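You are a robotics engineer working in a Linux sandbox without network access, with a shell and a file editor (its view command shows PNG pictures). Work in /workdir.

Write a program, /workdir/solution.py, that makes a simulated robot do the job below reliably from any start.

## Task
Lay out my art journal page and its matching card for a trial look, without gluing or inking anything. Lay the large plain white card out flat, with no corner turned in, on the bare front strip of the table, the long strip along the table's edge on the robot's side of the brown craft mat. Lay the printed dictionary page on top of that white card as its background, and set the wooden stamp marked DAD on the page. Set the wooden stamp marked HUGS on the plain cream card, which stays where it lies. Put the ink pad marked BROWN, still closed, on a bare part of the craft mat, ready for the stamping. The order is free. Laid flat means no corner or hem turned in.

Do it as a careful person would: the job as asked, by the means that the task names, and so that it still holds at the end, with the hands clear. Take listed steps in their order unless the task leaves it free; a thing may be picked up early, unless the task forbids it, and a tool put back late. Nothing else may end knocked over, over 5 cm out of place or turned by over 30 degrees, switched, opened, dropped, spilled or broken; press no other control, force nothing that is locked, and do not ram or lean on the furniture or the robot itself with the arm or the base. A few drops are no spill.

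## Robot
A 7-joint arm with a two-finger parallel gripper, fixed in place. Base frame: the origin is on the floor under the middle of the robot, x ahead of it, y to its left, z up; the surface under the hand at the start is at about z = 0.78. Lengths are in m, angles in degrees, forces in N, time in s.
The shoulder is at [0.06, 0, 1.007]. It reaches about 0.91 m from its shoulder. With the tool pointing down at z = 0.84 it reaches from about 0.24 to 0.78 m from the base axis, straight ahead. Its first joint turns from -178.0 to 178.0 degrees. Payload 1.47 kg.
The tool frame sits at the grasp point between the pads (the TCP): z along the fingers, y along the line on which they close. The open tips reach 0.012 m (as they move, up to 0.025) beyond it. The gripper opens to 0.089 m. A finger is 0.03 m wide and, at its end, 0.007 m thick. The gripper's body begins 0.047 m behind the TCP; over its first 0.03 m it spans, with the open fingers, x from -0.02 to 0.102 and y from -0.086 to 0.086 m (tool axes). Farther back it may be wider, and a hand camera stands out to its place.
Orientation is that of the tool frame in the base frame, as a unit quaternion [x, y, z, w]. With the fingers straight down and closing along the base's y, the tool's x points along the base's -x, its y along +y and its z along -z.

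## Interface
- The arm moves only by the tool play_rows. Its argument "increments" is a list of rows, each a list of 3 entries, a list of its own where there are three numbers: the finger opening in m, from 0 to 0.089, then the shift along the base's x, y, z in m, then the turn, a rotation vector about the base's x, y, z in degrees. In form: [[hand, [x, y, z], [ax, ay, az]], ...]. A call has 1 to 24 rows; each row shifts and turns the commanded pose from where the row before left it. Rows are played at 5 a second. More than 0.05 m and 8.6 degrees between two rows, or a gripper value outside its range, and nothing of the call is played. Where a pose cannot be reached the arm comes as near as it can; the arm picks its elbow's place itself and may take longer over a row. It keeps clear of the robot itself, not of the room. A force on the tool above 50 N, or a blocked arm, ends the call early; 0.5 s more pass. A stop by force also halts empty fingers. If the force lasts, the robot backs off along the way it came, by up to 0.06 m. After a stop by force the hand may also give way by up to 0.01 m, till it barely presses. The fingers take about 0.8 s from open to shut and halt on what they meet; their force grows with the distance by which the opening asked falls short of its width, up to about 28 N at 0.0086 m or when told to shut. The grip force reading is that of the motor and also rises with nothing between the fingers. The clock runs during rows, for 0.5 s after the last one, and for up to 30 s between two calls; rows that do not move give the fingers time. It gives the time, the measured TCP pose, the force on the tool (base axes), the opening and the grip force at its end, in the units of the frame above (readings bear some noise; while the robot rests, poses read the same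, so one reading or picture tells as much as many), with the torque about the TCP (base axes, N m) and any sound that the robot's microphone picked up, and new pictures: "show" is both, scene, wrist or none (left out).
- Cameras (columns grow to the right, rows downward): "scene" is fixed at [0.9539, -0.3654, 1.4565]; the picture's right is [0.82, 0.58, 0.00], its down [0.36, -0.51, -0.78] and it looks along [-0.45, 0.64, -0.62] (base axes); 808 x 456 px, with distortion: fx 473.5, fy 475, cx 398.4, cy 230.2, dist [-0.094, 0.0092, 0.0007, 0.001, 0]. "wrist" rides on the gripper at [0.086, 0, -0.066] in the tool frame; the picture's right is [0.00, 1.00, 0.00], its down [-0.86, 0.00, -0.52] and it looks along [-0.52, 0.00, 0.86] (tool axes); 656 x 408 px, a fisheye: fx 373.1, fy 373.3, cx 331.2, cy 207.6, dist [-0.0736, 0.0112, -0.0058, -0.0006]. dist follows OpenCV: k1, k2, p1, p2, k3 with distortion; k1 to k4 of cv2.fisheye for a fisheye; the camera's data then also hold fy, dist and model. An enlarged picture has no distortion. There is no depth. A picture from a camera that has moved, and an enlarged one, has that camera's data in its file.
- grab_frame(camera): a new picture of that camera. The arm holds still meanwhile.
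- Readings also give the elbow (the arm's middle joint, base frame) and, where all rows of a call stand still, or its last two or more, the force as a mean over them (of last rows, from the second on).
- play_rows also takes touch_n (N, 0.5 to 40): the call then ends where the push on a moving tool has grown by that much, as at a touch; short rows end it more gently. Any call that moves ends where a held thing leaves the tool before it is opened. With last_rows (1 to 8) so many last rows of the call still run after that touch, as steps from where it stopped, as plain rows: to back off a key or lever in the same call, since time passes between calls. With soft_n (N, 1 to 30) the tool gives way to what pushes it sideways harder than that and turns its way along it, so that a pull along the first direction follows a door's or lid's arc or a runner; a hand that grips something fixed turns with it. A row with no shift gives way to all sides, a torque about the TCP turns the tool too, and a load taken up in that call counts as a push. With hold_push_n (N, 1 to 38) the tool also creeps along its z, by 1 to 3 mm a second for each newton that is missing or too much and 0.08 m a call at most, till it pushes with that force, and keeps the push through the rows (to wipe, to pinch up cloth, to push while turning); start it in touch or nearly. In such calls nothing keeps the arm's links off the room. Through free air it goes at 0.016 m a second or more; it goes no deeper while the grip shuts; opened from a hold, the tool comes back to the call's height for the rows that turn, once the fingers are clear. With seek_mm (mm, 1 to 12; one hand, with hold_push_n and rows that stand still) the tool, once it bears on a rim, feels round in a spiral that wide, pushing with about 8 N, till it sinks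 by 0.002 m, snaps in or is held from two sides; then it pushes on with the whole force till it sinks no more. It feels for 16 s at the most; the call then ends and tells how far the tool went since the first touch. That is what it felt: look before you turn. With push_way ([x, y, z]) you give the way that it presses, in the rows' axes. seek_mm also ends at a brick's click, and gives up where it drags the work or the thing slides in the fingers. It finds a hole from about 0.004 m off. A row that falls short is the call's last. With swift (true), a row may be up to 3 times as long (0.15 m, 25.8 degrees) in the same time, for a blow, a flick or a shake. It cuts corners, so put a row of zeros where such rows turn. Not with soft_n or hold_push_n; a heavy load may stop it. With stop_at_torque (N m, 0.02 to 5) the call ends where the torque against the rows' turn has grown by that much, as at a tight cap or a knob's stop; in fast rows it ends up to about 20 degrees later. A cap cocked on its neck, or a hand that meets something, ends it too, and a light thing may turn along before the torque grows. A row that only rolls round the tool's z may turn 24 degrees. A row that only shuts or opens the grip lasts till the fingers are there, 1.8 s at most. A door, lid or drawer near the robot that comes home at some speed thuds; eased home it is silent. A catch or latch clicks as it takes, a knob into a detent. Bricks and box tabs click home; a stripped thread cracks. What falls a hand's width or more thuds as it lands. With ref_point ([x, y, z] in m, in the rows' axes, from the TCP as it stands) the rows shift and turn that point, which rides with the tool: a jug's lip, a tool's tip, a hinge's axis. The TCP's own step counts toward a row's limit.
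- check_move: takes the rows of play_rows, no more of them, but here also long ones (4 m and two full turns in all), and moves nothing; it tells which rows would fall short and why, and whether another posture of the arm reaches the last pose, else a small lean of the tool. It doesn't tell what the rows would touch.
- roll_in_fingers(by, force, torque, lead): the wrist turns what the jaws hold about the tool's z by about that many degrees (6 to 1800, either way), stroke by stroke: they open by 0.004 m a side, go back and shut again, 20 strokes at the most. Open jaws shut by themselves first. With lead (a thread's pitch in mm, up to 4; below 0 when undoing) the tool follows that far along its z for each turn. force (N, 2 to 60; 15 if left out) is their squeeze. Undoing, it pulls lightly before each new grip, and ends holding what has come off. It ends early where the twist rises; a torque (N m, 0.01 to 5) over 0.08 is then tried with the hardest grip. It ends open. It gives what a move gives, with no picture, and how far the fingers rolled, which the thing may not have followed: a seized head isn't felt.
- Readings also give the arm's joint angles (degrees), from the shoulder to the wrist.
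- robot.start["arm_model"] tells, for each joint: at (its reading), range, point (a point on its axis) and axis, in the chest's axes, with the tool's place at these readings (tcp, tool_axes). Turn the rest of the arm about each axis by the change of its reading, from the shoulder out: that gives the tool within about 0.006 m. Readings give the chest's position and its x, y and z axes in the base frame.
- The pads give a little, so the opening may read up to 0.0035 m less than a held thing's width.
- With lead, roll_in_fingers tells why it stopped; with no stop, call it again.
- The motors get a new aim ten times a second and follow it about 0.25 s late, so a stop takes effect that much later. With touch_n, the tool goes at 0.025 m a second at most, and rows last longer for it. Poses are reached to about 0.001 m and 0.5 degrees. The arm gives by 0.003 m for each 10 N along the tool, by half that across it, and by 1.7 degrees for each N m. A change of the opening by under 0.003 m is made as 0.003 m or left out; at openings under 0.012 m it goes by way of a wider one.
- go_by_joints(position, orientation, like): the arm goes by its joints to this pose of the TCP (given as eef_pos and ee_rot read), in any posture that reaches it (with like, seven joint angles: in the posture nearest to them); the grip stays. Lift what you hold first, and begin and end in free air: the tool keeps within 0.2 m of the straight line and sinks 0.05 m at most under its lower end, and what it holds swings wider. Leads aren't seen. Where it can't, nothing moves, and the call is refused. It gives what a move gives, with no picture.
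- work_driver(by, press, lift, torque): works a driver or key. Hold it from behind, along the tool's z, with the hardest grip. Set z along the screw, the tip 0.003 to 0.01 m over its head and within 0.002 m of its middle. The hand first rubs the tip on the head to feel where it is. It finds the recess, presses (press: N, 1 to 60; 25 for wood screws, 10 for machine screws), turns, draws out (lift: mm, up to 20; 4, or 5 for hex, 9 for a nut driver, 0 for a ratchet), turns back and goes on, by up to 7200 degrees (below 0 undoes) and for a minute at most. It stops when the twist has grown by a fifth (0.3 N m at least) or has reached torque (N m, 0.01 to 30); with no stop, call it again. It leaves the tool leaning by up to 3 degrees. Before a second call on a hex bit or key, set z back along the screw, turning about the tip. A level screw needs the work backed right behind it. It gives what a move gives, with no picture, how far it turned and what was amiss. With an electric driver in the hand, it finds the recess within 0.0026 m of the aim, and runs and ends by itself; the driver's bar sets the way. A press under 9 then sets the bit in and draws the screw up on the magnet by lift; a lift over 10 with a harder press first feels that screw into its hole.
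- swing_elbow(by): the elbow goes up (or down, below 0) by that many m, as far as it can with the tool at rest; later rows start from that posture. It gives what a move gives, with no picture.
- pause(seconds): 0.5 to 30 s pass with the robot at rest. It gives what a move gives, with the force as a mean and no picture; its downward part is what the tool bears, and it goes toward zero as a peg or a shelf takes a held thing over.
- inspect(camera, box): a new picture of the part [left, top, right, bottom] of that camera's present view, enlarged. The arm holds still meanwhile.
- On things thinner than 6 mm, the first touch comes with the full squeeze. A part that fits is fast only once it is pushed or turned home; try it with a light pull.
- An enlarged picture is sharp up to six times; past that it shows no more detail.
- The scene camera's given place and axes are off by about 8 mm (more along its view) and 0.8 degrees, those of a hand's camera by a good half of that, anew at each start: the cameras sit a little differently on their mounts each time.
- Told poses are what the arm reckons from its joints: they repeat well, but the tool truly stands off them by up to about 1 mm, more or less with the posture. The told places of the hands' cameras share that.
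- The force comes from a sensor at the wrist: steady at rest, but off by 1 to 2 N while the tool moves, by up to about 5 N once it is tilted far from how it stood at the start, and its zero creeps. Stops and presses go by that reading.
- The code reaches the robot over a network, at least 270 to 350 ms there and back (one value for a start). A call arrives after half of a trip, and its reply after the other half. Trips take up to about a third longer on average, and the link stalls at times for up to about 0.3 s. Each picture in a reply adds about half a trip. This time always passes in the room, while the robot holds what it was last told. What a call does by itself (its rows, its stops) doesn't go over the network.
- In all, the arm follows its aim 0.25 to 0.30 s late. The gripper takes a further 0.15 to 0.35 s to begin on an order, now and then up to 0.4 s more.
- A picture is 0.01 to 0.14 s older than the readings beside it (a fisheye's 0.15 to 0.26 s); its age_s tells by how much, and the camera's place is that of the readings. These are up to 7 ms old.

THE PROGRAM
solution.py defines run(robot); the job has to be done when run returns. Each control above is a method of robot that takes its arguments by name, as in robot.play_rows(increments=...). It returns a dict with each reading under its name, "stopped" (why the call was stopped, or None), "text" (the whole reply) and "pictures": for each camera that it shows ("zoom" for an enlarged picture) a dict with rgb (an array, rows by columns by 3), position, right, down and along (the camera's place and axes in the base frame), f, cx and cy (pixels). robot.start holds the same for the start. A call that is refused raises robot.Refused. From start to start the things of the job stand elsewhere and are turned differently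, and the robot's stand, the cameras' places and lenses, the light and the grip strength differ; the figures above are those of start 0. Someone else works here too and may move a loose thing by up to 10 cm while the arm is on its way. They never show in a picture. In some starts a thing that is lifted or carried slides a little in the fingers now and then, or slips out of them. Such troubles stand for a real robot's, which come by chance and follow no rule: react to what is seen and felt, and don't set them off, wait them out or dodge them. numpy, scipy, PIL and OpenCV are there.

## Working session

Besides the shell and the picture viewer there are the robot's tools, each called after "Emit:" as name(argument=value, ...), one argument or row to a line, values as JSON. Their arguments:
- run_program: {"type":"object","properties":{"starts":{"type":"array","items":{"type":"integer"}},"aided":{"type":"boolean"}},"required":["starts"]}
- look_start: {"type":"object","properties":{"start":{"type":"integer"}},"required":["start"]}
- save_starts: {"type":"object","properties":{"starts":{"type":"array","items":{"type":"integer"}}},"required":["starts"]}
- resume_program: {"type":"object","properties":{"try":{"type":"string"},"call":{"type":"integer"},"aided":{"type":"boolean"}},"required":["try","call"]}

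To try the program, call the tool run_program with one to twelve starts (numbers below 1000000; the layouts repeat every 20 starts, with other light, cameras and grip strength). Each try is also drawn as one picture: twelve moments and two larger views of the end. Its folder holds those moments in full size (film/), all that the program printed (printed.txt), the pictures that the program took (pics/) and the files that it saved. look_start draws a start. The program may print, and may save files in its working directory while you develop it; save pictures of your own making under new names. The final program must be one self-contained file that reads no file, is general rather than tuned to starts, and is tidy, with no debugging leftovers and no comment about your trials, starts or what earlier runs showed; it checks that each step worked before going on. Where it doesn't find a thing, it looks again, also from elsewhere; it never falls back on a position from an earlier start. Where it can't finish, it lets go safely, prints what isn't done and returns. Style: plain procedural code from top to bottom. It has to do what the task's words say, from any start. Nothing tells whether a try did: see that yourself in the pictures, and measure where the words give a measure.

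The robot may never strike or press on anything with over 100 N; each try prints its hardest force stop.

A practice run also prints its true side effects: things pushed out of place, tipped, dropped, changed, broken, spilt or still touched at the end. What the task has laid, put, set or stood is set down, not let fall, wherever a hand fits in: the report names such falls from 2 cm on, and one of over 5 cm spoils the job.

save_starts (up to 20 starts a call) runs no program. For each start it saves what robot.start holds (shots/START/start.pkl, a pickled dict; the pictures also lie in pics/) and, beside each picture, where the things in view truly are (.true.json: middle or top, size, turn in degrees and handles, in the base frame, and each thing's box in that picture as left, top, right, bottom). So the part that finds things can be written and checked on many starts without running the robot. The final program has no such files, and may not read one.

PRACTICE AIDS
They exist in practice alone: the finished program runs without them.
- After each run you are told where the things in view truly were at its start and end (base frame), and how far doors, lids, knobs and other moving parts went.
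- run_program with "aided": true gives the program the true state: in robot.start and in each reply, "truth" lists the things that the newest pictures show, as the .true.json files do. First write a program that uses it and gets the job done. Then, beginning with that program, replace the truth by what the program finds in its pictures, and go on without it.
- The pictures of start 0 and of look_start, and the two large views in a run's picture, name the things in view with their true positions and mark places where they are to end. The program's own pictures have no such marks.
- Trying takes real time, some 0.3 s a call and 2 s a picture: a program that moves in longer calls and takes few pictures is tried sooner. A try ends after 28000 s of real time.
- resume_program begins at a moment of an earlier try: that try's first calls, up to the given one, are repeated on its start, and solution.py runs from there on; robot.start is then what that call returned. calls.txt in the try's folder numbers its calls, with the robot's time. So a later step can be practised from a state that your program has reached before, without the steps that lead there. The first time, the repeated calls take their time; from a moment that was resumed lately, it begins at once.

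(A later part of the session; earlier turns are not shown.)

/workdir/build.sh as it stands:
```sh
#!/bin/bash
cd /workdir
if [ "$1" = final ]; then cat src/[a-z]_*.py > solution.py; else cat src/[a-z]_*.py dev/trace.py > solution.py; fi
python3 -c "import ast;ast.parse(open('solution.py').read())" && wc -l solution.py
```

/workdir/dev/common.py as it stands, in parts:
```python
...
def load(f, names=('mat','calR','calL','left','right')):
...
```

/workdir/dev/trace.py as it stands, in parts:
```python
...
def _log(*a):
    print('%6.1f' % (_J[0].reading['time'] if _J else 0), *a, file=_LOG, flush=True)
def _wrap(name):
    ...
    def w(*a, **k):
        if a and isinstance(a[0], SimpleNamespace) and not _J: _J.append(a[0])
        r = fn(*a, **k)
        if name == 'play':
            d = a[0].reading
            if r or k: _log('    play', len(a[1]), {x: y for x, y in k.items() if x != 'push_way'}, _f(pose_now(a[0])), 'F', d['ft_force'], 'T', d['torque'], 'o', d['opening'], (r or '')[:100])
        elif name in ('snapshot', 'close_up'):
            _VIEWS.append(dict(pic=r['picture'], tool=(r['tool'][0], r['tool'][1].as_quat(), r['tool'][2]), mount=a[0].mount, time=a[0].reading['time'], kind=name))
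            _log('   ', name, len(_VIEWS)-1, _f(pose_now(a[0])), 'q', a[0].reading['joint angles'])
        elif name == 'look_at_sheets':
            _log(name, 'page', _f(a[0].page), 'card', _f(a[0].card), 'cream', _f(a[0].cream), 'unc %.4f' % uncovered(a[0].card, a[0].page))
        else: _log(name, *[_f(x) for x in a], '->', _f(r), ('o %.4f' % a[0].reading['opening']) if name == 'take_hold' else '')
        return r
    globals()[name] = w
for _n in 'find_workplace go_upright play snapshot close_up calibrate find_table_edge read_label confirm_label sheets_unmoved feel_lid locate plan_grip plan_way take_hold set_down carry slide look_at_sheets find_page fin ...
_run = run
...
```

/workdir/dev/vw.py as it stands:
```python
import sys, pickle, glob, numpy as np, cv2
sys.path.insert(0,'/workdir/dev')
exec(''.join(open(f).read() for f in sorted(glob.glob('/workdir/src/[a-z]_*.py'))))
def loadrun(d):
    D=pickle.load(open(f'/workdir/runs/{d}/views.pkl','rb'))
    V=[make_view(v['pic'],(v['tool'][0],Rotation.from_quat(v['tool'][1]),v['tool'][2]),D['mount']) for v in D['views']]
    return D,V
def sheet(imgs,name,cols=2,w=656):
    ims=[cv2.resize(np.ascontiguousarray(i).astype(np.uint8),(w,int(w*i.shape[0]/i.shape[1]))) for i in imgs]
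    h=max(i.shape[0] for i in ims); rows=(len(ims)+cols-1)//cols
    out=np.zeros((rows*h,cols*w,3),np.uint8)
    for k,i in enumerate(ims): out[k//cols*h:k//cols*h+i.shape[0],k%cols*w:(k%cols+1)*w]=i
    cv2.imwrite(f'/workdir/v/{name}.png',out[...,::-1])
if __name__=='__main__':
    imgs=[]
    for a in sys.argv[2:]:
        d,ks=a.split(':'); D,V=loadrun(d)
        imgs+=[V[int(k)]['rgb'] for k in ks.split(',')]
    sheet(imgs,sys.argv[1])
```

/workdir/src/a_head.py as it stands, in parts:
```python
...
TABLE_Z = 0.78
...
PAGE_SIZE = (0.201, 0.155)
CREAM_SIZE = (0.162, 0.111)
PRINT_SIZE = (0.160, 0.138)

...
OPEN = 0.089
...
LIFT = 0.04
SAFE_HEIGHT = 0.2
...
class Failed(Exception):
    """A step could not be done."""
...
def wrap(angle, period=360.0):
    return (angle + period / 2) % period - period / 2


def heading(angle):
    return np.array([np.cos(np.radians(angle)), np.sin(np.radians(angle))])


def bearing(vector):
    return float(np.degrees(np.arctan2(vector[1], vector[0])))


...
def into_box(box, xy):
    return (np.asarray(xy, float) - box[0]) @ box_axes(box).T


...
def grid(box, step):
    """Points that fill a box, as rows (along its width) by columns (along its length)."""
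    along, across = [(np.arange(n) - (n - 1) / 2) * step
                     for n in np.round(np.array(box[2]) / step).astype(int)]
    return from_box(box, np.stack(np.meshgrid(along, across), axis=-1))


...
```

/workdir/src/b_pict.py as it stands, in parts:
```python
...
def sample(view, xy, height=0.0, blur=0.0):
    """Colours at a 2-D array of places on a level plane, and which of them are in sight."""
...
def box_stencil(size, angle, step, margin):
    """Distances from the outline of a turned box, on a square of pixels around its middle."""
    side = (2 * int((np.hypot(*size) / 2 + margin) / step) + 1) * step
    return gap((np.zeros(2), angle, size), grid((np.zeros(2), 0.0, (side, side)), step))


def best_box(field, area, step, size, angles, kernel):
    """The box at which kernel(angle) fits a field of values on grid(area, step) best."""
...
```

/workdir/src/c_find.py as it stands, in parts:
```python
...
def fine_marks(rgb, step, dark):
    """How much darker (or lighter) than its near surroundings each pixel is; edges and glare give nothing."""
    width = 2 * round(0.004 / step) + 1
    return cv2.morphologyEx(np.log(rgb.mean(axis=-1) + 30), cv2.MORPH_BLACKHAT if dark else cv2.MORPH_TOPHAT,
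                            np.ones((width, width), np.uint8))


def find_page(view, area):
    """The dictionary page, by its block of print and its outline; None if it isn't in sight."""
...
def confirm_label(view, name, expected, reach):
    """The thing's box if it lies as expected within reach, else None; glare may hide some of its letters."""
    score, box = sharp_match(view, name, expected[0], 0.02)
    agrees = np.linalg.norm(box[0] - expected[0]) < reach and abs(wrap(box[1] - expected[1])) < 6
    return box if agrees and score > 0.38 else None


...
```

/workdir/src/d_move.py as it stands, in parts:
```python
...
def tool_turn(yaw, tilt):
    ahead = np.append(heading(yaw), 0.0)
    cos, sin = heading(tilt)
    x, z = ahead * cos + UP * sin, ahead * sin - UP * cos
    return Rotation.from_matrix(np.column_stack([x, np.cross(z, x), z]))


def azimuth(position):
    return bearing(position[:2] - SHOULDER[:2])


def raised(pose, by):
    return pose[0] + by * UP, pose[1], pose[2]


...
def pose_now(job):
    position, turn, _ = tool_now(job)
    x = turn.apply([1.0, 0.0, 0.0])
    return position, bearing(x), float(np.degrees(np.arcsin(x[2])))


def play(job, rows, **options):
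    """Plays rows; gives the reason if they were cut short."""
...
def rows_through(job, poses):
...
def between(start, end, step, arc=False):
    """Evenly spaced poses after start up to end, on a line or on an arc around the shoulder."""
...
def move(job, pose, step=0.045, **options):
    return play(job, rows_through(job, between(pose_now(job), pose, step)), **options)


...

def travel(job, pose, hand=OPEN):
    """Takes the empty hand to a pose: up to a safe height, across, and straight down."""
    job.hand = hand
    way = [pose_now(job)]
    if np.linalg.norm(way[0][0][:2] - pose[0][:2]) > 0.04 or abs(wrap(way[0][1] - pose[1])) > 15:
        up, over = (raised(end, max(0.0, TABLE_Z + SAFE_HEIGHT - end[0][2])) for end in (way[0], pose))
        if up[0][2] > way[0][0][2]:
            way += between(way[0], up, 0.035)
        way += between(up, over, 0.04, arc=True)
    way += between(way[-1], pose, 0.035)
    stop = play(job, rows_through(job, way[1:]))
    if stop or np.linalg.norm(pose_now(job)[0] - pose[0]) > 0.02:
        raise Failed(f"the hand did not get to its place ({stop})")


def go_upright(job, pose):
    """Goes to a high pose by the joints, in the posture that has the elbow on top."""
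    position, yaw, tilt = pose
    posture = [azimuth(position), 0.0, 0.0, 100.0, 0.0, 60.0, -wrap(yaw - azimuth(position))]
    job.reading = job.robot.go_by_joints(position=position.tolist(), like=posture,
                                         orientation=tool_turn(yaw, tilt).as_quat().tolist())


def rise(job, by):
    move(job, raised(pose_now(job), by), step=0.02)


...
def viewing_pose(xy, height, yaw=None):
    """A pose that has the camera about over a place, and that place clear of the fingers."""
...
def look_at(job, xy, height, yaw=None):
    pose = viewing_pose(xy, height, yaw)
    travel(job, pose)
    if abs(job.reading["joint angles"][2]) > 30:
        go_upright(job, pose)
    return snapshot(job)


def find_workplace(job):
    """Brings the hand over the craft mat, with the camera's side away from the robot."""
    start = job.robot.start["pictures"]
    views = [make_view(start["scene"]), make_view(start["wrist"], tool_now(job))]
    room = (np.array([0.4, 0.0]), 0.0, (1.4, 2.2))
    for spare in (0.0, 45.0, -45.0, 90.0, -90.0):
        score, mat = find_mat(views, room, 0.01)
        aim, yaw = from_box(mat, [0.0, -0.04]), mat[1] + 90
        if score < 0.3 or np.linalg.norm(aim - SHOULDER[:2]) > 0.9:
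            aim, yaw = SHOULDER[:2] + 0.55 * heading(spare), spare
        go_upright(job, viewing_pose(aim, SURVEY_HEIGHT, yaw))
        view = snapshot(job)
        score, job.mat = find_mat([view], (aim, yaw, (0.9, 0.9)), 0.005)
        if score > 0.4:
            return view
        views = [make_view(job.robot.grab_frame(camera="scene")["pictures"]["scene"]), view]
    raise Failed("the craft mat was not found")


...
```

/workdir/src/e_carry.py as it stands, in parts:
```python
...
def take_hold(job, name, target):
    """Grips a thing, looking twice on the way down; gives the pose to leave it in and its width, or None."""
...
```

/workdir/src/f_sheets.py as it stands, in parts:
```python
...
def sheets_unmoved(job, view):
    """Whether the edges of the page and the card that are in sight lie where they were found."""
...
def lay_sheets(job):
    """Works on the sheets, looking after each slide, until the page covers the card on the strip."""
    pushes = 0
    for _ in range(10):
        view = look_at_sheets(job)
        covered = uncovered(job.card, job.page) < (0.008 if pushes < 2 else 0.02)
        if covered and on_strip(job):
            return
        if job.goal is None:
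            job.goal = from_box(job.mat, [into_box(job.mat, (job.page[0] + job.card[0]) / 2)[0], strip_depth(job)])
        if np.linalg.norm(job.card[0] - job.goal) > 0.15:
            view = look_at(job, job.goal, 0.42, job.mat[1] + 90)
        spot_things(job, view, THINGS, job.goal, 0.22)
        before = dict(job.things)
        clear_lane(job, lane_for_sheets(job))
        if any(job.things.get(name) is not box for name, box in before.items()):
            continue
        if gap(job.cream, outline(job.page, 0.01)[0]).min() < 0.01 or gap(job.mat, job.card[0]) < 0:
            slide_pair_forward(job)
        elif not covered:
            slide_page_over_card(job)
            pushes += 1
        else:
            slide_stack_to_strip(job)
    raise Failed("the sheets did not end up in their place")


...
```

```bash
cd /workdir
cat > dev/odd.sh <<'E'
#!/bin/bash
for d in /workdir/runs/$1_start*; do echo "== $(basename $d)"; grep -E "left the tool|take_hold.*-> None|confirm_label.*-> None|sheets_unmoved.*False|find_page.*None|locate|look_at_sheets|stopped" $d/trace.txt | grep -v -E "touch_n': (1.5|2.5|2.0)" | sed -e 's/stopped in row/row/; s/: the force on the tool changed.*/ touch/; s/ cream B([^)]*)//; s/F \[.*\] o/o/' | cut -c1-${2:-130}; done
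E
chmod +x dev/odd.sh; dev/odd.sh 009; grep -h -B1 feel_lid runs/009_start*/trace.txt | grep play | cut -c1-120; grep -A3 -B3 "left the tool" runs/009_start12/trace.txt | cut -c1-150
```

```text
== 009_start0
  33.9 look_at_sheets page B(0.0775 0.0068 a97.6) card B(-0.0297 -0.0204 a87.6) unc 0.1190
  65.5 look_at_sheets page B(0.0761 -0.2776 a97.4) card B(-0.0297 -0.3046 a87.4) unc 0.1176
  90.9 look_at_sheets page B(-0.0276 -0.3054 a87.3) card B(-0.0321 -0.3052 a87.3) unc 0.0010
 109.4     play 9 {} P(-0.1994 -0.2599 h0.0705 y9 t-0) o 0.0231 row 9: the held thing left the tool; the commanded pose is now the
 113.1 confirm_label view DAD B(-0.1992 -0.2604 a99.0) 0.012 -> None 
 116.1 locate  DAD -> B(-0.1618 -0.2482 a91.9) 
 119.2 look_at_sheets page B(-0.0275 -0.3055 a87.3) card B(-0.0320 -0.3053 a87.3) unc 0.0010
 151.2 look_at_sheets page B(0.0226 -0.3341 a0.6) card B(0.0256 -0.3451 a0.3) unc 0.0054
 158.8 confirm_label view BROWN B(0.3056 -0.3362 a17.9) 0.004 -> None 
 158.8 take_hold  BROWN (-0.0100 -0.0700) -> None o 0.0884
 165.4 locate  BROWN -> B(0.3991 -0.3176 a16.9) 
 185.6     play 30 {} P(0.0932 -0.1325 h0.0628 y-38 t0) o 0.0556 row 24: the held thing left the tool; the commanded pose is now t
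 251.8     play 32 {} P(0.3260 -0.1713 h0.0740 y-11 t25) o 0.0227 row 17: the held thing left the tool; the commanded pose is now 
 255.7 confirm_label view HUGS B(0.3266 -0.1651 a79.3) 0.012 -> None 
 258.3 locate  HUGS -> B(0.3823 -0.1818 a74.9) 
 336.4 look_at_sheets page B(0.0228 -0.3338 a0.6) card B(0.0258 -0.3449 a0.6) unc 0.0054
 341.1 locate  BROWN -> B(-0.0096 -0.0679 a62.9) 
== 009_start1
  36.3 look_at_sheets page B(0.0770 0.0063 a97.6) card B(-0.0302 -0.0208 a87.4) unc 0.1192
  68.1 look_at_sheets page B(0.0758 -0.2785 a97.1) card B(-0.0304 -0.3048 a87.1) unc 0.1178
  93.5 look_at_sheets page B(-0.0248 -0.3075 a88.6) card B(-0.0293 -0.3074 a88.6) unc 0.0010
 128.4 look_at_sheets page B(0.0264 -0.3332 a0.2) card B(0.0264 -0.3287 a0.2) unc 0.0010
 246.2     play 25 {} P(-0.1429 -0.3242 h0.0707 y86 t-0) o 0.0228 row 17: the held thing left the tool; the commanded pose is now 
 250.0 confirm_label view DAD B(-0.1426 -0.3243 a-3.9) 0.012 -> None 
 254.2 locate  DAD -> B(-0.1806 -0.3277 a-3.1) 
 300.6 look_at_sheets page B(0.0265 -0.3330 a0.2) card B(0.0265 -0.3285 a0.2) unc 0.0010
 305.5 locate  BROWN -> B(-0.0086 -0.0715 a-173.1) 
== 009_start12
  35.1 look_at_sheets page B(0.0770 0.0065 a97.6) card B(-0.0299 -0.0206 a87.6) unc 0.1186
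  66.5 look_at_sheets page B(0.0765 -0.2784 a97.1) card B(-0.0298 -0.3048 a86.9) unc 0.1181
  91.5 look_at_sheets page B(-0.0290 -0.3079 a90.0) card B(-0.0391 -0.3075 a85.4) unc 0.0105
 113.9 look_at_sheets page B(-0.0303 -0.3060 a82.4) card B(-0.0428 -0.3093 a86.1) unc 0.0109
 145.6 look_at_sheets page B(0.0281 -0.3412 a176.5) card B(0.0237 -0.3291 a-179.9) unc 0.0106
 228.7     play 33 {} P(0.1941 -0.1521 h0.0739 y2 t43) o 0.0228 row 1: the held thing left the tool; the commanded pose is now the
 308.3 look_at_sheets page B(0.0284 -0.3411 a176.5) card B(0.0240 -0.3291 a-179.9) unc 0.0105
 312.7 locate  BROWN -> B(0.0441 -0.1151 a1.0) 
== 009_start5
  37.2 look_at_sheets page B(0.0772 0.0067 a97.6) card B(-0.0299 -0.0205 a87.5) unc 0.1191
  68.5 look_at_sheets page B(0.0761 -0.2785 a96.7) card B(-0.0303 -0.3044 a86.9) unc 0.1174
  93.5 look_at_sheets page B(-0.0277 -0.3041 a86.9) card B(-0.0322 -0.3039 a86.9) unc 0.0010
 125.2 look_at_sheets page B(0.0204 -0.3331 a0.9) card B(0.0204 -0.3286 a0.9) unc 0.0010
 133.4 confirm_label view BROWN B(0.4090 -0.3764 a-97.1) 0.004 -> None 
 133.4 take_hold  BROWN (-0.0100 -0.0700) -> None o 0.0888
 140.0 locate  BROWN -> B(0.4683 -0.4190 a-97.1) 
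 280.4 look_at_sheets page B(0.0204 -0.3331 a0.9) card B(0.0233 -0.3441 a0.6) unc 0.0054
== 009_start6
  35.2 look_at_sheets page B(0.0761 0.0064 a97.4) card B(-0.0304 -0.0208 a87.5) unc 0.1180
  66.0 look_at_sheets page B(0.0757 -0.2799 a96.2) card B(-0.0310 -0.3045 a86.0) unc 0.1182
  90.9 look_at_sheets page B(-0.0285 -0.3039 a86.0) card B(-0.0330 -0.3036 a86.0) unc 0.0010
 122.3 look_at_sheets page B(0.0199 -0.3363 a1.3) card B(0.0189 -0.3487 a0.0) unc 0.0070
 228.7     play 23 {} P(-0.2852 -0.3004 h0.0704 y25 t0) o 0.0228 row 7: the held thing left the tool; the commanded pose is now th
 232.4 confirm_label view DAD B(-0.2851 -0.2998 a115.3) 0.012 -> None 
 235.6 locate  DAD -> B(-0.2948 -0.3040 a98.0) 
 253.6     play 22 {} P(-0.1404 -0.3231 h0.0705 y-5 t-0) o 0.0231 row 14: the held thing left the tool; the commanded pose is now 
 257.6 confirm_label view DAD B(-0.1403 -0.3229 a84.8) 0.012 -> None 
 261.0 locate  DAD -> B(-0.1944 -0.3154 a89.0) 
 306.0 look_at_sheets page B(0.0200 -0.3361 a1.4) card B(0.0200 -0.3361 a1.4) unc 0.0010
 310.6 locate  BROWN -> B(-0.0100 -0.0701 a43.0) 
== 009_start8
  36.6 look_at_sheets page B(0.0776 0.0065 a97.7) card B(-0.0292 -0.0205 a87.5) unc 0.1190
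  77.0 look_at_sheets page B(0.0776 0.0062 a97.6) card B(-0.0293 -0.0207 a87.4) unc 0.1189
 109.6 look_at_sheets page B(0.0764 -0.2764 a97.4) card B(-0.0298 -0.3028 a87.1) unc 0.1181
 134.6 look_at_sheets page B(-0.0242 -0.3019 a87.2) card B(-0.0287 -0.3017 a87.2) unc 0.0010
 165.7 look_at_sheets page B(0.0239 -0.3312 a0.8) card B(0.0238 -0.3267 a0.8) unc 0.0010
 291.7 look_at_sheets page B(0.0242 -0.3315 a0.7) card B(0.0241 -0.3270 a0.7) unc 0.0010
 296.2 locate  BROWN -> B(-0.0104 -0.0698 a67.8) 
 225.9     play 10 {'touch_n': 2.0} P(-0.0108 -0.0595 h0.0478 y3 t12) F [0.0, -0.4, -0.1] T [0.06, 0.0, 0.0] o 0.0 stopp
 177.8     play 11 {'touch_n': 2.0} P(-0.0116 -0.0629 h0.0473 y7 t12) F [0.1, 0.2, 0.7] T [-0.02, 0.05, 0.01] o 0.0028 s
 196.8     play 11 {'touch_n': 2.0} P(0.0445 -0.1050 h0.0476 y3 t12) F [-0.1, 0.6, 0.3] T [-0.1, -0.01, -0.02] o 0.0 sto
 188.6     play 10 {'touch_n': 2.0} P(-0.0101 -0.0581 h0.0474 y12 t12) F [0.1, 0.1, 0.0] T [0.01, 0.02, 0.0] o 0.0 stopp
 168.6     play 10 {'touch_n': 2.0} P(-0.0144 -0.0615 h0.0484 y13 t12) F [-0.1, -0.2, 0.7] T [0.0, -0.03, 0.01] o 0.0033
 206.9     play 10 {'touch_n': 2.0} P(-0.0119 -0.0598 h0.0474 y7 t12) F [0.2, -0.5, 0.3] T [0.03, 0.05, 0.02] o 0.0032 s
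 218.5     play 11 {'touch_n': 7.0} P(0.5306 -0.1441 h0.0333 y-27 t43) F [-0.9, 0.3, 0.9] T [-0.06, -0.01, -0.06] o 0.0885 
 222.1 take_hold  HUGS (0.1400 0.0207) -> [P(0.1419 0.0098 h0.0339 y10 t43) 0.035] o 0.0350
 222.1 plan_way  HUGS P(0.5304 -0.1439 h0.0337 y-27 t43) P(0.1419 0.0098 h0.0339 y10 t43) -> list27 
 228.7     play 33 {} P(0.1941 -0.1521 h0.0739 y2 t43) F [-0.4, 0.3, 0.7] T [-0.09, 0.0, -0.04] o 0.0228 stopped in row 1: the held thing left the too
 232.5     snapshot 32 P(0.1941 -0.1526 h0.1383 y2 t43) q [-26.7, 15.2, 63.9, 135.5, 34.9, -5.6, -51.4]
 232.5 confirm_label view HUGS B(0.1940 -0.1415 a-88.5) 0.012 -> B(0.1980 -0.1463 a-88.0) 
 232.5 plan_grip  HUGS (0.1400 0.0207) -> [P(0.1981 -0.1491 h0.0324 y2 t10) P(0.1405 0.0179 h0.0324 y10 t10) 0.035] 
```

View /workdir/runs/009_start12/film.png

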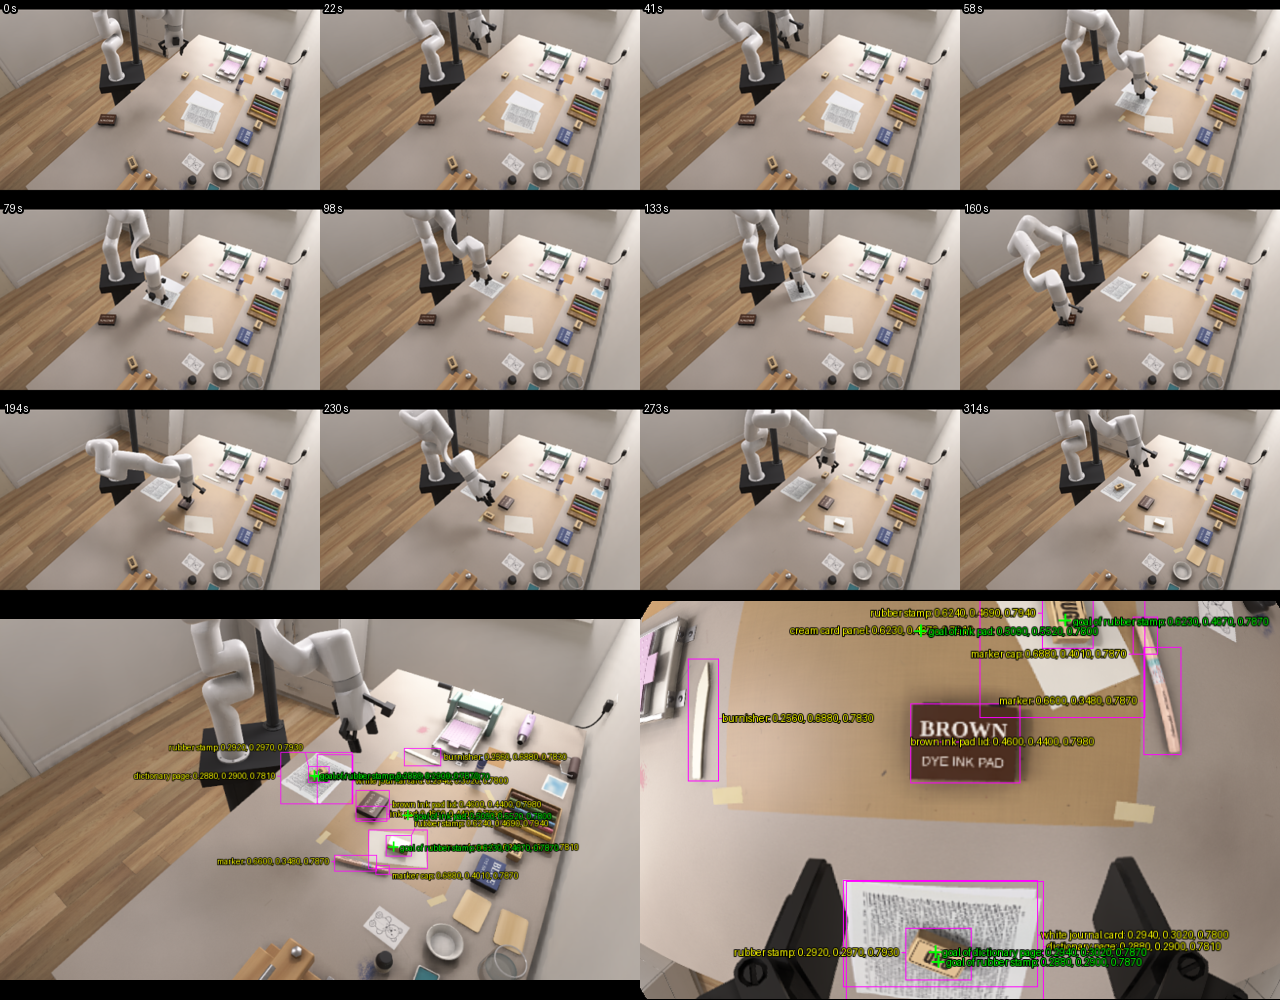

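```bash
cd /workdir; sed -n '/^ 145.6 look_at/,/^ 222.1 plan_way/p' runs/009_start12/trace.txt | cut -c1-200; sed -n '/^  66.5 look_at/,/^ 113.9 look_at/p' runs/009_start12/trace.txt | grep -E "play|slide" | cut -c1-200;  sed -n '/^ 165.4 locate/,/^ 215/p' runs/009_start0/trace.txt | cut -c1-170 | head -20
```

```text
 145.6 look_at_sheets page B(0.0281 -0.3412 a176.5) card B(0.0237 -0.3291 a-179.9) cream B(0.1413 0.0202 a117.4) unc 0.0106
 145.6 plan_grip  BROWN (-0.0100 -0.0700) -> [P(0.4252 -0.4168 h0.0227 y34 t0) P(-0.0100 -0.0700 h0.0227 y97 t0) 0.068] 
 151.4     snapshot 26 P(0.4241 -0.4169 h0.0892 y34 t0) q [96.1, -45.5, -91.4, 124.2, -51.1, 65.8, -48.0]
 151.4 confirm_label view BROWN B(0.4252 -0.4168 a-56.0) 0.012 -> B(0.4239 -0.4212 a-57.0) 
 153.7     snapshot 27 P(0.4242 -0.4217 h0.0630 y33 t-0) q [97.5, -45.8, -95.3, 126.0, -53.8, 62.6, -45.7]
 153.7 confirm_label view BROWN B(0.4239 -0.4212 a-57.0) 0.004 -> B(0.4235 -0.4215 a-57.0) 
 158.2     play 10 {'touch_n': 7.0} P(0.4228 -0.4217 h0.0229 y33 t0) F [-0.1, 0.4, -0.1] T [-0.07, -0.01, 0.0] o 0.0889 
 161.4 take_hold  BROWN (-0.0100 -0.0700) -> [P(-0.0100 -0.0700 h0.0227 y97 t0) 0.068] o 0.0680
 161.4 plan_way  BROWN P(0.4229 -0.4218 h0.0233 y33 t0) P(-0.0100 -0.0700 h0.0227 y97 t0) -> list28 
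 171.8     play 7 {'touch_n': 4.0} P(0.0432 -0.1150 h0.0425 y91 t-0) F [-0.1, 0.7, 0.0] T [-0.1, 0.0, -0.01] o 0.068 
 174.9     play 20 {'touch_n': 2.5} P(0.0435 -0.1149 h0.0308 y91 t-0) F [-0.1, 0.8, 0.2] T [-0.1, 0.02, -0.01] o 0.068 stopped in row 12: the force on the tool changed by as much as was asked; the com
 180.0 set_down  -> None 
 181.3     snapshot 28 P(0.0459 -0.1144 h0.0796 y91 t-0) q [175.5, -71.5, -93.0, 89.1, -71.6, 87.5, -51.9]
 181.3 confirm_label view BROWN B(0.0434 -0.1144 a0.8) 0.012 -> B(0.0458 -0.1137 a1.0) 
 181.3 carry  BROWN (-0.0100 -0.0700)  -> None 
 196.8     play 11 {'touch_n': 2.0} P(0.0445 -0.1050 h0.0476 y3 t12) F [-0.1, 0.6, 0.3] T [-0.1, -0.01, -0.02] o 0.0 stopped in row 8: the force on the tool changed by as much as was asked; the comman
 198.3 feel_lid  -> None 
 205.2 go_upright  P(0.1413 -0.0348 h0.2466 y0 t22) -> None 
 205.2     snapshot 29 P(0.1413 -0.0351 h0.2465 y-0 t22) q [37.9, 23.6, 0.7, 83.6, 2.6, 51.2, -7.6]
 205.2 find_card view B(0.1413 0.0202 a0.0) [0.162 0.111] [B(0.0281 -0.3412 a176.5) B(0.0237 -0.3291 a-179.9)] 6.133 -> B(0.1400 0.0207 a117.4) 
 205.2 plan_grip  HUGS (0.1400 0.0207) -> [P(0.5319 -0.1394 h0.0339 y-27 t43) P(0.1419 0.0098 h0.0339 y10 t43) 0.035] 
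 210.7     snapshot 30 P(0.5324 -0.1388 h0.0999 y-27 t43) q [-3.1, 38.0, 12.9, 97.5, 30.2, 3.4, -43.3]
 210.7 confirm_label view HUGS B(0.5369 -0.1296 a-117.0) 0.012 -> B(0.5357 -0.1346 a-117.0) 
 213.8     snapshot 31 P(0.5304 -0.1448 h0.0730 y-27 t43) q [-5.3, 40.4, 15.8, 98.8, 30.3, -0.2, -45.5]
 213.8 confirm_label view HUGS B(0.5357 -0.1346 a-117.0) 0.004 -> B(0.5355 -0.1345 a-117.0) 
 218.5     play 11 {'touch_n': 7.0} P(0.5306 -0.1441 h0.0333 y-27 t43) F [-0.9, 0.3, 0.9] T [-0.06, -0.01, -0.06] o 0.0885 
 222.1 take_hold  HUGS (0.1400 0.0207) -> [P(0.1419 0.0098 h0.0339 y10 t43) 0.035] o 0.0350
 222.1 plan_way  HUGS P(0.5304 -0.1439 h0.0337 y-27 t43) P(0.1419 0.0098 h0.0339 y10 t43) -> list27 
  79.3     play 8 {'touch_n': 1.5} P(0.1354 -0.2703 h0.0245 y97 t12) F [0.0, 0.3, 0.5] T [-0.05, 0.01, 0.01] o 0.06 stopped in row 8: the force on the tool changed by as much as was asked; the command
  81.0     play 4 {'hold_push_n': 3.0} P(0.1355 -0.2698 h0.0243 y97 t12) F [-1.0, -0.1, 4.3] T [-0.12, 0.02, 0.0] o 0.06 
  84.9     play 15 {'hold_push_n': 3.0} P(0.0341 -0.3078 h0.0244 y87 t12) F [0.4, -0.2, 3.4] T [-0.1, -0.05, 0.01] o 0.06 
  87.0 slide  [[(0.1460 -0.2698) 142.1] [(0.0842 -0.3109) 131.9] [(0.0445 -0.3088) 131.9]] 0.06 3 -> True 
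 103.9     play 9 {'touch_n': 1.5} P(0.0300 -0.3078 h0.0242 y90 t12) F [-0.2, 0.4, 0.2] T [-0.07, -0.03, 0.01] o 0.06 stopped in row 7: the force on the tool changed by as much as was asked; the comma
 105.6     play 4 {'hold_push_n': 3.0} P(0.0301 -0.3080 h0.0241 y90 t12) F [0.3, 0.0, 3.3] T [-0.12, -0.03, 0.01] o 0.06 
 107.3     play 4 {'hold_push_n': 3.0} P(0.0250 -0.3129 h0.0244 y85 t12) F [0.6, 0.0, 3.1] T [-0.04, -0.11, -0.01] o 0.06 
 109.4 slide  [[(0.0410 -0.3079) 135] [(0.0391 -0.3138) 130.4] [(0.0351 -0.3135) 130.4]] 0.06 3 -> True 
 165.4 locate  BROWN -> B(0.3991 -0.3176 a16.9) 
 165.4 plan_grip  BROWN (-0.0100 -0.0700) -> [P(0.3991 -0.3176 h0.0227 y-73 t0) P(-0.0100 -0.0700 h0.0227 y-27 t0) 0.068] 
 169.7     snapshot 37 P(0.3990 -0.3176 h0.0877 y-73 t-0) q [-22.3, 30.4, 32.1, 97.7, -18.4, 57.2, 44.4]
 169.7 confirm_label view BROWN B(0.3991 -0.3176 a16.9) 0.012 -> B(0.3985 -0.3173 a16.9) 
 171.9     snapshot 38 P(0.3976 -0.3180 h0.0621 y-73 t-0) q [-21.3, 32.4, 30.8, 98.8, -19.8, 54.5, 45.5]
 171.9 confirm_label view BROWN B(0.3985 -0.3173 a16.9) 0.004 -> B(0.3986 -0.3177 a16.9) 
 176.4     play 10 {'touch_n': 7.0} P(0.3988 -0.3183 h0.0224 y-73 t0) F [0.2, -0.1, -0.1] T [0.02, 0.04, 0.01] o 0.0884 
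 179.5 take_hold  BROWN (-0.0100 -0.0700) -> [P(-0.0100 -0.0700 h0.0227 y-27 t0) 0.068] o 0.0684
 179.5 plan_way  BROWN P(0.3981 -0.3182 h0.0226 y-73 t0) P(-0.0100 -0.0700 h0.0227 y-27 t0) -> list24 
 185.6     play 30 {} P(0.0932 -0.1325 h0.0628 y-38 t0) F [0.0, -0.2, -0.4] T [0.02, 0.01, 0.01] o 0.0556 stopped in row 24: the held thing left the tool; the commanded p
 189.1     snapshot 39 P(0.0928 -0.1322 h0.1278 y-38 t0) q [12.0, 40.4, 38.9, 78.1, -25.8, 70.2, 45.5]
 189.1 confirm_label view BROWN B(0.0934 -0.1319 a52.2) 0.012 -> B(0.1021 -0.1370 a52.9) 
 189.1 plan_grip  BROWN (-0.0100 -0.0700) -> [P(0.1021 -0.1370 h0.0227 y-37 t0) P(-0.0100 -0.0700 h0.0227 y-27 t0) 0.068] 
 191.0     snapshot 40 P(0.1018 -0.1370 h0.0874 y-37 t-0) q [11.1, 42.1, 37.6, 82.0, -26.9, 65.2, 44.9]
 191.0 confirm_label view BROWN B(0.1021 -0.1370 a52.9) 0.012 -> B(0.1017 -0.1374 a52.9) 
 193.2     snapshot 41 P(0.1021 -0.1382 h0.0620 y-37 t0) q [10.7, 43.2, 36.8, 84.6, -27.5, 61.1, 45.4]
 193.2 confirm_label view BROWN B(0.1017 -0.1374 a52.9) 0.004 -> B(0.1021 -0.1377 a52.9) 
 197.9     play 11 {'touch_n': 7.0} P(0.1014 -0.1385 h0.0223 y-37 t0) F [-0.2, -0.2, -0.2] T [0.03, -0.02, 0.0] o 0.0884 
 201.0 take_hold  BROWN (-0.0100 -0.0700) -> [P(-0.0100 -0.0700 h0.0227 y-27 t0) 0.068] o 0.0680
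 201.0 plan_way  BROWN P(0.1014 -0.1385 h0.0228 y-37 t0) P(-0.0100 -0.0700 h0.0227 y-27 t0) -> list7 
```

```bash
cd /workdir; grep -h "find_card.*0.162" runs/009_start1/trace.txt | sed 's/view.*->//'; cat > dev/t4.py <<'E'
from vw import *
S=pickle.load(open('/workdir/shots/12/start.pkl','rb')); M=S['arm_model']
J=M['joints'] if isinstance(M,dict) and 'joints' in M else None
print(type(M), list(M) if isinstance(M,dict) else M)
print(str(M)[:900])
E
cd dev; python3 t4.py
```

```text
  36.3 find_card  B(0.1412 0.0200 a117.4) 
 182.2 find_card  B(0.1396 0.0204 a117.4) 
 294.1 find_card  B(0.1377 0.0233 a119.5) 
<class 'dict'> ['at', 'range', 'point', 'axis', 'slides', 'tcp', 'tool_axes']
{'at': [57.98, -6.79, 0.25, 111.11, 0.02, 75.71, -121.78], 'range': [[-175.0, 175.0], [-116.0, 118.0], [-175.0, 175.0], [-3.0, 181.0], [-175.0, 175.0], [-95.0, 178.0], [-175.0, 175.0]], 'point': [[0.06, 0.0, 0.0], [0.06, 0.0, 0.0], [0.0416, -0.0294, 0.2909], [0.0691, 0.015, 0.2972], [0.2539, 0.3134, 0.2875], [0.2539, 0.3134, 0.2875], [0.294, 0.3779, 0.1905]], 'axis': [[0.0, 0.0, 1.0], [-0.8478, 0.5303, 0.0], [-0.0627, -0.1002, 0.993], [-0.8501, 0.5266, -0.0005], [0.5103, 0.8236, -0.2473], [-0.8501, 0.5266, -0.0003], [0.0, -0.0005, -1.0]], 'slides': [False, False, False, False, False, False, False], 'tcp': [0.2939, 0.3778, 0.0407], 'tool_axes': [[-1.0, 0.0, 0.0], [0.0, 1.0, -0.0005], [0.0, -0.0005, -1.0]]}
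```

```bash
cd /workdir; sed -n '/^ 182.2 plan_grip/,/carry  HUGS/p' runs/009_start1/trace.txt | cut -c1-190; cat > dev/t4.py <<'E'
from vw import *
from scipy.optimize import least_squares
S=pickle.load(open('/workdir/shots/12/start.pkl','rb')); M=S['arm_model']
def fk(q):
    p=np.array(M['tcp']); R=Rotation.from_matrix(np.array(M['tool_axes']).T)
    for i in range(6,-1,-1):
        r=Rotation.from_rotvec(np.array(M['axis'][i])*np.radians(q[i]-M['at'][i])); c=np.array(M['point'][i])
        p=c+r.apply(p-c); R=r*R
    return p+[0,0,1.007],R
def ik(p,R,like):
    def f(q):
        a,b=fk(q); return np.concatenate([(a-p)*1000,(b*R.inv()).as_rotvec()*300,(q-like)*0.003])
    return least_squares(f,like).x
for q in ([96.1,-45.5,-91.4,124.2,-51.1,65.8,-48.0],[175.5,-71.5,-93.0,89.1,-71.6,87.5,-51.9],[162.6,34.4,-127.2,131.9,38.9,53.0,-28.5],[-26.7,15.2,63.9,135.5,34.9,-5.6,-51.4],[34.7,54.7,26.8,53.9,-22.3,75.5,53.6]):
    q=np.array(q); p,R=fk(q); x=R.apply([1,0,0])
    q2=ik(p,R,np.array([azimuth(p),0,0,100,0,60,-wrap(bearing(x)-azimuth(p))]))
    d=np.array([fk(q+(q2-q)*s)[0]-p for s in np.linspace(0,1,11)])
    print(q2.round(),np.abs(d).max(0).round(3),d[:,2].min().round(3))
E
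cd dev; python3 t4.py
```

```text
 182.2 plan_grip  HUGS (0.1396 0.0204) -> [P(0.4804 -0.0893 h0.0314 y-72 t43) P(0.1329 0.0148 h0.0314 y-50 t43) 0.06] 
 187.9     snapshot 25 P(0.4800 -0.0896 h0.0979 y-72 t43) q [43.5, 59.4, -40.5, 69.1, -0.4, 31.2, 55.7]
 187.9 confirm_label view HUGS B(0.4887 -0.0867 a-72.1) 0.012 -> B(0.4876 -0.0875 a-73.1) 
 191.0     snapshot 26 P(0.4793 -0.0893 h0.0701 y-73 t43) q [43.5, 62.4, -40.7, 68.6, -0.1, 29.9, 58.1]
 191.0 confirm_label view HUGS B(0.4876 -0.0875 a-73.1) 0.004 -> B(0.4878 -0.0874 a-73.1) 
 196.0     play 11 {'touch_n': 7.0} P(0.4793 -0.0901 h0.0314 y-73 t43) F [-0.1, -0.5, -0.3] T [0.04, -0.02, 0.04] o 0.0888 
 199.3 take_hold  HUGS (0.1396 0.0204) -> [P(0.1329 0.0148 h0.0314 y-50 t43) 0.06] o 0.0601
 199.3 plan_way  HUGS P(0.4792 -0.0901 h0.0313 y-73 t43) P(0.1329 0.0148 h0.0314 y-50 t43) -> list24 
 210.0     play 7 {'touch_n': 4.0} P(0.1331 0.0154 h0.0517 y-50 t43) F [-0.1, -0.5, -0.5] T [0.03, -0.02, 0.04] o 0.0601 
 214.9     play 21 {'touch_n': 2.5} P(0.1337 0.0156 h0.0323 y-50 t43) F [0.0, -0.5, 0.8] T [0.05, -0.05, 0.02] o 0.0601 stopped in row 20: the force on the tool changed by as much as was ask
 220.5 set_down  -> None 
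 221.9     snapshot 27 P(0.1331 0.0156 h0.0964 y-50 t43) q [71.7, 59.8, -41.7, 68.7, -2.0, 34.5, 61.8]
 221.9 confirm_label view HUGS B(0.1403 0.0210 a-49.8) 0.012 -> B(0.1412 0.0204 a-50.1) 
 221.9 carry  HUGS (0.1396 0.0204)  -> None 
[ -5.   5.  -0. 128.   0.  47. -85.] [0.007 0.029 0.151] 0.0
[ 48.  30.  -0.  94.  -0.  56. -88.] [0.063 0.107 0.422] 0.0
[ 45. -19.   0. 134.  -0.  43.   0.] [0.022 0.038 0.176] -0.176
[ 30.   8.   8. 128.  79.   5. -86.] [0.    0.011 0.024] -0.024
[48. 52.  0. 55.  0. 73. 45.] [0.003 0.001 0.008] -0.008
```

```bash
cd /workdir; cat > dev/ed.py <<'E'
def sub(f,a,b):
    s=open(f).read(); assert s.count(a)>=1,(f,a); open(f,'w').write(s.replace(a,b))
def rep(f,start,end,new):
    s=open(f).read(); i=s.index(start); j=s.index(end,i); open(f,'w').write(s[:i]+new+s[j:])
E
python3 - <<'E'
import sys; sys.path.insert(0,'dev')
from ed import *
f='src/d_move.py'
rep(f,"def travel","def rise",'''def go_by_joints(job, pose):
    """Goes to a high pose in the posture that has the elbow in line with the hand."""
    position, yaw, tilt = pose
    posture = [azimuth(position), 0.0, 0.0, 100.0, 0.0, 60.0, -wrap(yaw - azimuth(position))]
    job.reading = job.robot.go_by_joints(position=position.tolist(), like=posture,
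                                         orientation=tool_turn(yaw, tilt).as_quat().tolist())


def right_elbow(job):
    """Brings the elbow back on top if it has swung out, so that the joints keep their room."""
    try:
        if abs(job.reading["joint angles"][2]) > 30:
            job.reading = job.robot.swing_elbow(by=0.3)
        if abs(job.reading["joint angles"][2]) > 30:
            go_by_joints(job, pose_now(job))
    except job.robot.Refused:
        pass


def travel(job, pose, hand=OPEN):
    """Takes the empty hand to a pose: up to a safe height, across, and straight down."""
    job.hand = hand
    start, stop = pose_now(job), None
    if np.linalg.norm(start[0][:2] - pose[0][:2]) > 0.04 or abs(wrap(start[1] - pose[1])) > 15:
        up, over = (raised(end, max(0.0, TABLE_Z + SAFE_HEIGHT - end[0][2])) for end in (start, pose))
        stop = play(job, rows_through(job, between(start, up, 0.035) + between(up, over, 0.04, arc=True)))
        right_elbow(job)
    stop = stop or move(job, pose, step=0.035)
    if stop or np.linalg.norm(pose_now(job)[0] - pose[0]) > 0.02:
        raise Failed(f"the hand did not get to its place ({stop})")


''')
sub(f,'''    pose = viewing_pose(xy, height, yaw)
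    travel(job, pose)
    if abs(job.reading["joint angles"][2]) > 30:
        go_upright(job, pose)
''','''    travel(job, viewing_pose(xy, height, yaw))
''')
sub(f,"go_upright(job, viewing_pose","go_by_joints(job, viewing_pose")
sub('dev/trace.py',"go_upright play","go_by_joints right_elbow play")
sub('dev/trace.py',"        r = fn(*a, **k)\n","        q0 = a[0].reading['joint angles'] if name in ('right_elbow', 'go_by_joints') else None\n        r = fn(*a, **k)\n")
sub('dev/trace.py',"        elif name == 'look_at_sheets':","        elif q0:\n            if abs(q0[2]) > 30: _log('   ', name, np.round(q0).astype(int), np.round(a[0].reading['joint angles']).astype(int))\n        elif name == 'look_at_sheets':")
sub('src/f_sheets.py',"(0.008 if pushes < 2 else 0.02)","(0.013 if pushes < 2 else 0.02)")
E
cat > dev/t5.py <<'E'
from vw import *
def fp(view, area):
    step = 0.002
    rgb, seen = sample(view, grid(area, step / 2), 0.001)
    marks = cv2.GaussianBlur(fine_marks(rgb, step / 2, dark=True), (0, 0), 1.5) + 0.004
    ink = np.clip(np.log(marks / np.median(marks[seen])) - 0.4, 0, 0.7) / 0.7 * seen
    ink = cv2.resize(ink, grid(area, step).shape[1::-1], interpolation=cv2.INTER_AREA)
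    def kernel(angle):
        away = box_stencil(PRINT_SIZE, angle, step, 0.01)
        block, rim, margin = away < 0, (away < 0) & (away > -0.007), (away > 0.001) & (away < 0.006)
        return 0.6 * block / block.sum() + 0.4 * rim / rim.sum() - 0.7 * margin / margin.sum()
    return best_box(ink, area, step, PAGE_SIZE, np.arange(0, 180, 1.0), kernel)
TR={0:([[0.339,0.422],[0.231,0.311],[0.377,0.172],[0.483,0.282]],[0.58,0.552]),1:([[0.31,0.458],[0.202,0.347],[0.347,0.208],[0.454,0.318]],[0.544,0.587]),5:([[0.232,0.459],[0.124,0.347],[0.27,0.209],[0.376,0.32]],0),6:([[0.195,0.421],[0.087,0.309],[0.232,0.171],[0.339,0.281]],0),8:([[0.273,0.426],[0.165,0.314],[0.312,0.176],[0.418,0.287]],0),12:([[0.278,0.416],[0.162,0.312],[0.298,0.164],[0.412,0.267]],0)}
import re
for s,(c,_) in TR.items():
    D,V=loadrun(f'009_start{s}'); mat=D['mat']; c=np.array(c); tp=(c.mean(0),bearing(c[2]-c[1]+c[3]-c[0]),PAGE_SIZE)
    L=open(f'/workdir/runs/009_start{s}/trace.txt').read().splitlines()
    ks=[int(L[i-1].split()[2]) for i,l in enumerate(L) if 'find_page' in l]
    out=[]
    for n,k in enumerate(ks):
        aim=mat[0] if np.linalg.norm(into_box(mat,V[k]['position'][:2]))<0.15 else tp[0]
        sc,a=fp(V[k],(aim,mat[1],(0.56,0.48))); b=find_page(V[k],(aim,mat[1],(0.56,0.48)))
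        d=into_box(b,a[0])*1000*np.sign(heading(b[1])@heading(mat[1]+45))
        out.append('%.2f (%.1f %.1f %.1f)'%(sc,*d,wrap(a[1]-b[1],180)))
    print(s,'print-edge',*out,'| truth: print',np.round(into_box(tp,a[0])*1000,1),round(wrap(a[1]-tp[1],180),1),'edge',np.round(into_box(tp,b[0])*1000,1),round(wrap(b[1]-tp[1],180),1))
E
cd dev; python3 t5.py
```

```text
0 print-edge 0.73 (-8.2 -2.4 0.4) 0.75 (3.6 -3.1 0.6) 0.75 (-9.0 -6.7 0.9) 0.75 (0.9 -6.1 0.8) 0.75 (2.0 -5.7 0.4) 0.75 (3.7 -6.0 0.4) | truth: print [ 3.  -1.1] -0.0 edge [-0.7  4.9] -0.5
1 print-edge 0.67 (4.3 -2.6 0.4) 0.68 (2.4 -3.4 0.9) 0.69 (1.9 -1.6 1.4) 0.70 (2.5 -2.5 1.8) 0.68 (2.4 -2.7 0.8) | truth: print [ 3. -3.] 0.1 edge [ 0.6 -0.4] -0.7
5 print-edge 0.73 (2.1 -2.1 0.4) 0.75 (-8.3 -2.9 0.3) 0.76 (1.9 -5.5 1.1) 0.75 (2.0 -5.5 1.2) 0.73 (3.5 -5.5 1.1) | truth: print [ 3.  -1.1] 0.7 edge [-0.4  4.4] -0.4
6 print-edge 0.68 (-9.7 -1.6 0.6) 0.72 (-9.1 -3.1 0.8) 0.72 (-8.8 -7.1 -0.1) 0.73 (-8.5 -7.7 0.2) 0.72 (-8.4 -8.4 -0.4) | truth: print [-9.1 -2.8] -0.1 edge [-0.7  5.6] 0.3
8 print-edge 0.69 (-9.8 -2.1 -0.7) 0.69 (-9.6 -2.3 -0.6) 0.69 (-9.8 -3.7 0.6) 0.71 (-9.6 -2.0 0.8) 0.74 (-8.6 -2.3 0.2) 0.73 (-8.9 -2.1 0.3) | truth: print [-9.  -0.8] -0.4 edge [-0.1  1.2] -0.7
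12 print-edge 0.74 (4.1 -2.6 0.4) 0.75 (2.0 -3.2 0.9) 0.75 (6.0 -6.4 -2.0) 0.75 (4.4 -3.1 0.6) 0.73 (3.5 -2.5 1.5) 0.75 (3.2 -2.7 1.6) | truth: print [ 3.  -0.9] 0.7 edge [-0.1  1.9] -0.8
```

```bash
cd /workdir; sed -i 's/PRINT_SIZE = (0.160, 0.138)/PRINT_SIZE = (0.171, 0.137)/' src/a_head.py; cd dev; python3 t5.py; cd ..; ./build.sh
```

```text
0 print-edge 0.81 (-4.0 -1.0 0.4) 0.85 (-2.4 -2.3 0.6) 0.85 (-5.0 -6.5 0.9) 0.85 (-5.1 -6.4 0.8) 0.84 (-4.0 -5.6 0.4) 0.84 (-2.3 -5.9 0.4) | truth: print [-3.  -0.9] -0.0 edge [-0.7  4.9] -0.5
1 print-edge 0.74 (-3.6 -1.5 0.4) 0.76 (-3.5 -2.6 0.9) 0.75 (-4.1 -1.7 0.4) 0.77 (-3.5 -2.5 0.8) 0.75 (-3.6 -2.6 0.8) | truth: print [-3. -3.] 0.1 edge [ 0.6 -0.4] -0.7
5 print-edge 0.83 (-3.9 -1.3 0.4) 0.83 (-2.4 -3.6 0.3) 0.85 (-4.1 -5.8 1.1) 0.85 (-4.0 -5.4 0.2) 0.82 (-2.6 -7.4 0.1) | truth: print [-3.1 -2.9] -0.3 edge [-0.4  4.4] -0.4
6 print-edge 0.79 (-3.7 -2.4 0.7) 0.82 (-3.0 -1.8 0.8) 0.83 (-2.8 -6.6 -0.1) 0.82 (-2.4 -7.8 0.2) 0.81 (-2.3 -6.5 -0.4) | truth: print [-3.  -0.9] -0.1 edge [-0.8  5.6] 0.3
8 print-edge 0.78 (-3.9 -3.0 -0.7) 0.79 (-3.6 -3.1 -0.6) 0.80 (-3.6 -2.5 0.6) 0.82 (-3.6 -1.7 0.8) 0.82 (-4.6 -2.4 0.2) 0.81 (-2.9 -2.1 0.3) | truth: print [-3.  -0.9] -0.4 edge [-0.1  1.2] -0.7
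12 print-edge 0.82 (-3.8 -1.5 0.4) 0.84 (-3.9 -2.4 0.9) 0.83 (-4.3 -3.1 0.9) 0.83 (-3.7 -2.2 0.6) 0.82 (-2.5 -2.9 0.5) 0.83 (-2.8 -3.1 0.6) | truth: print [-2.9 -1.1] -0.3 edge [-0.1  1.9] -0.8
1281 solution.py
```

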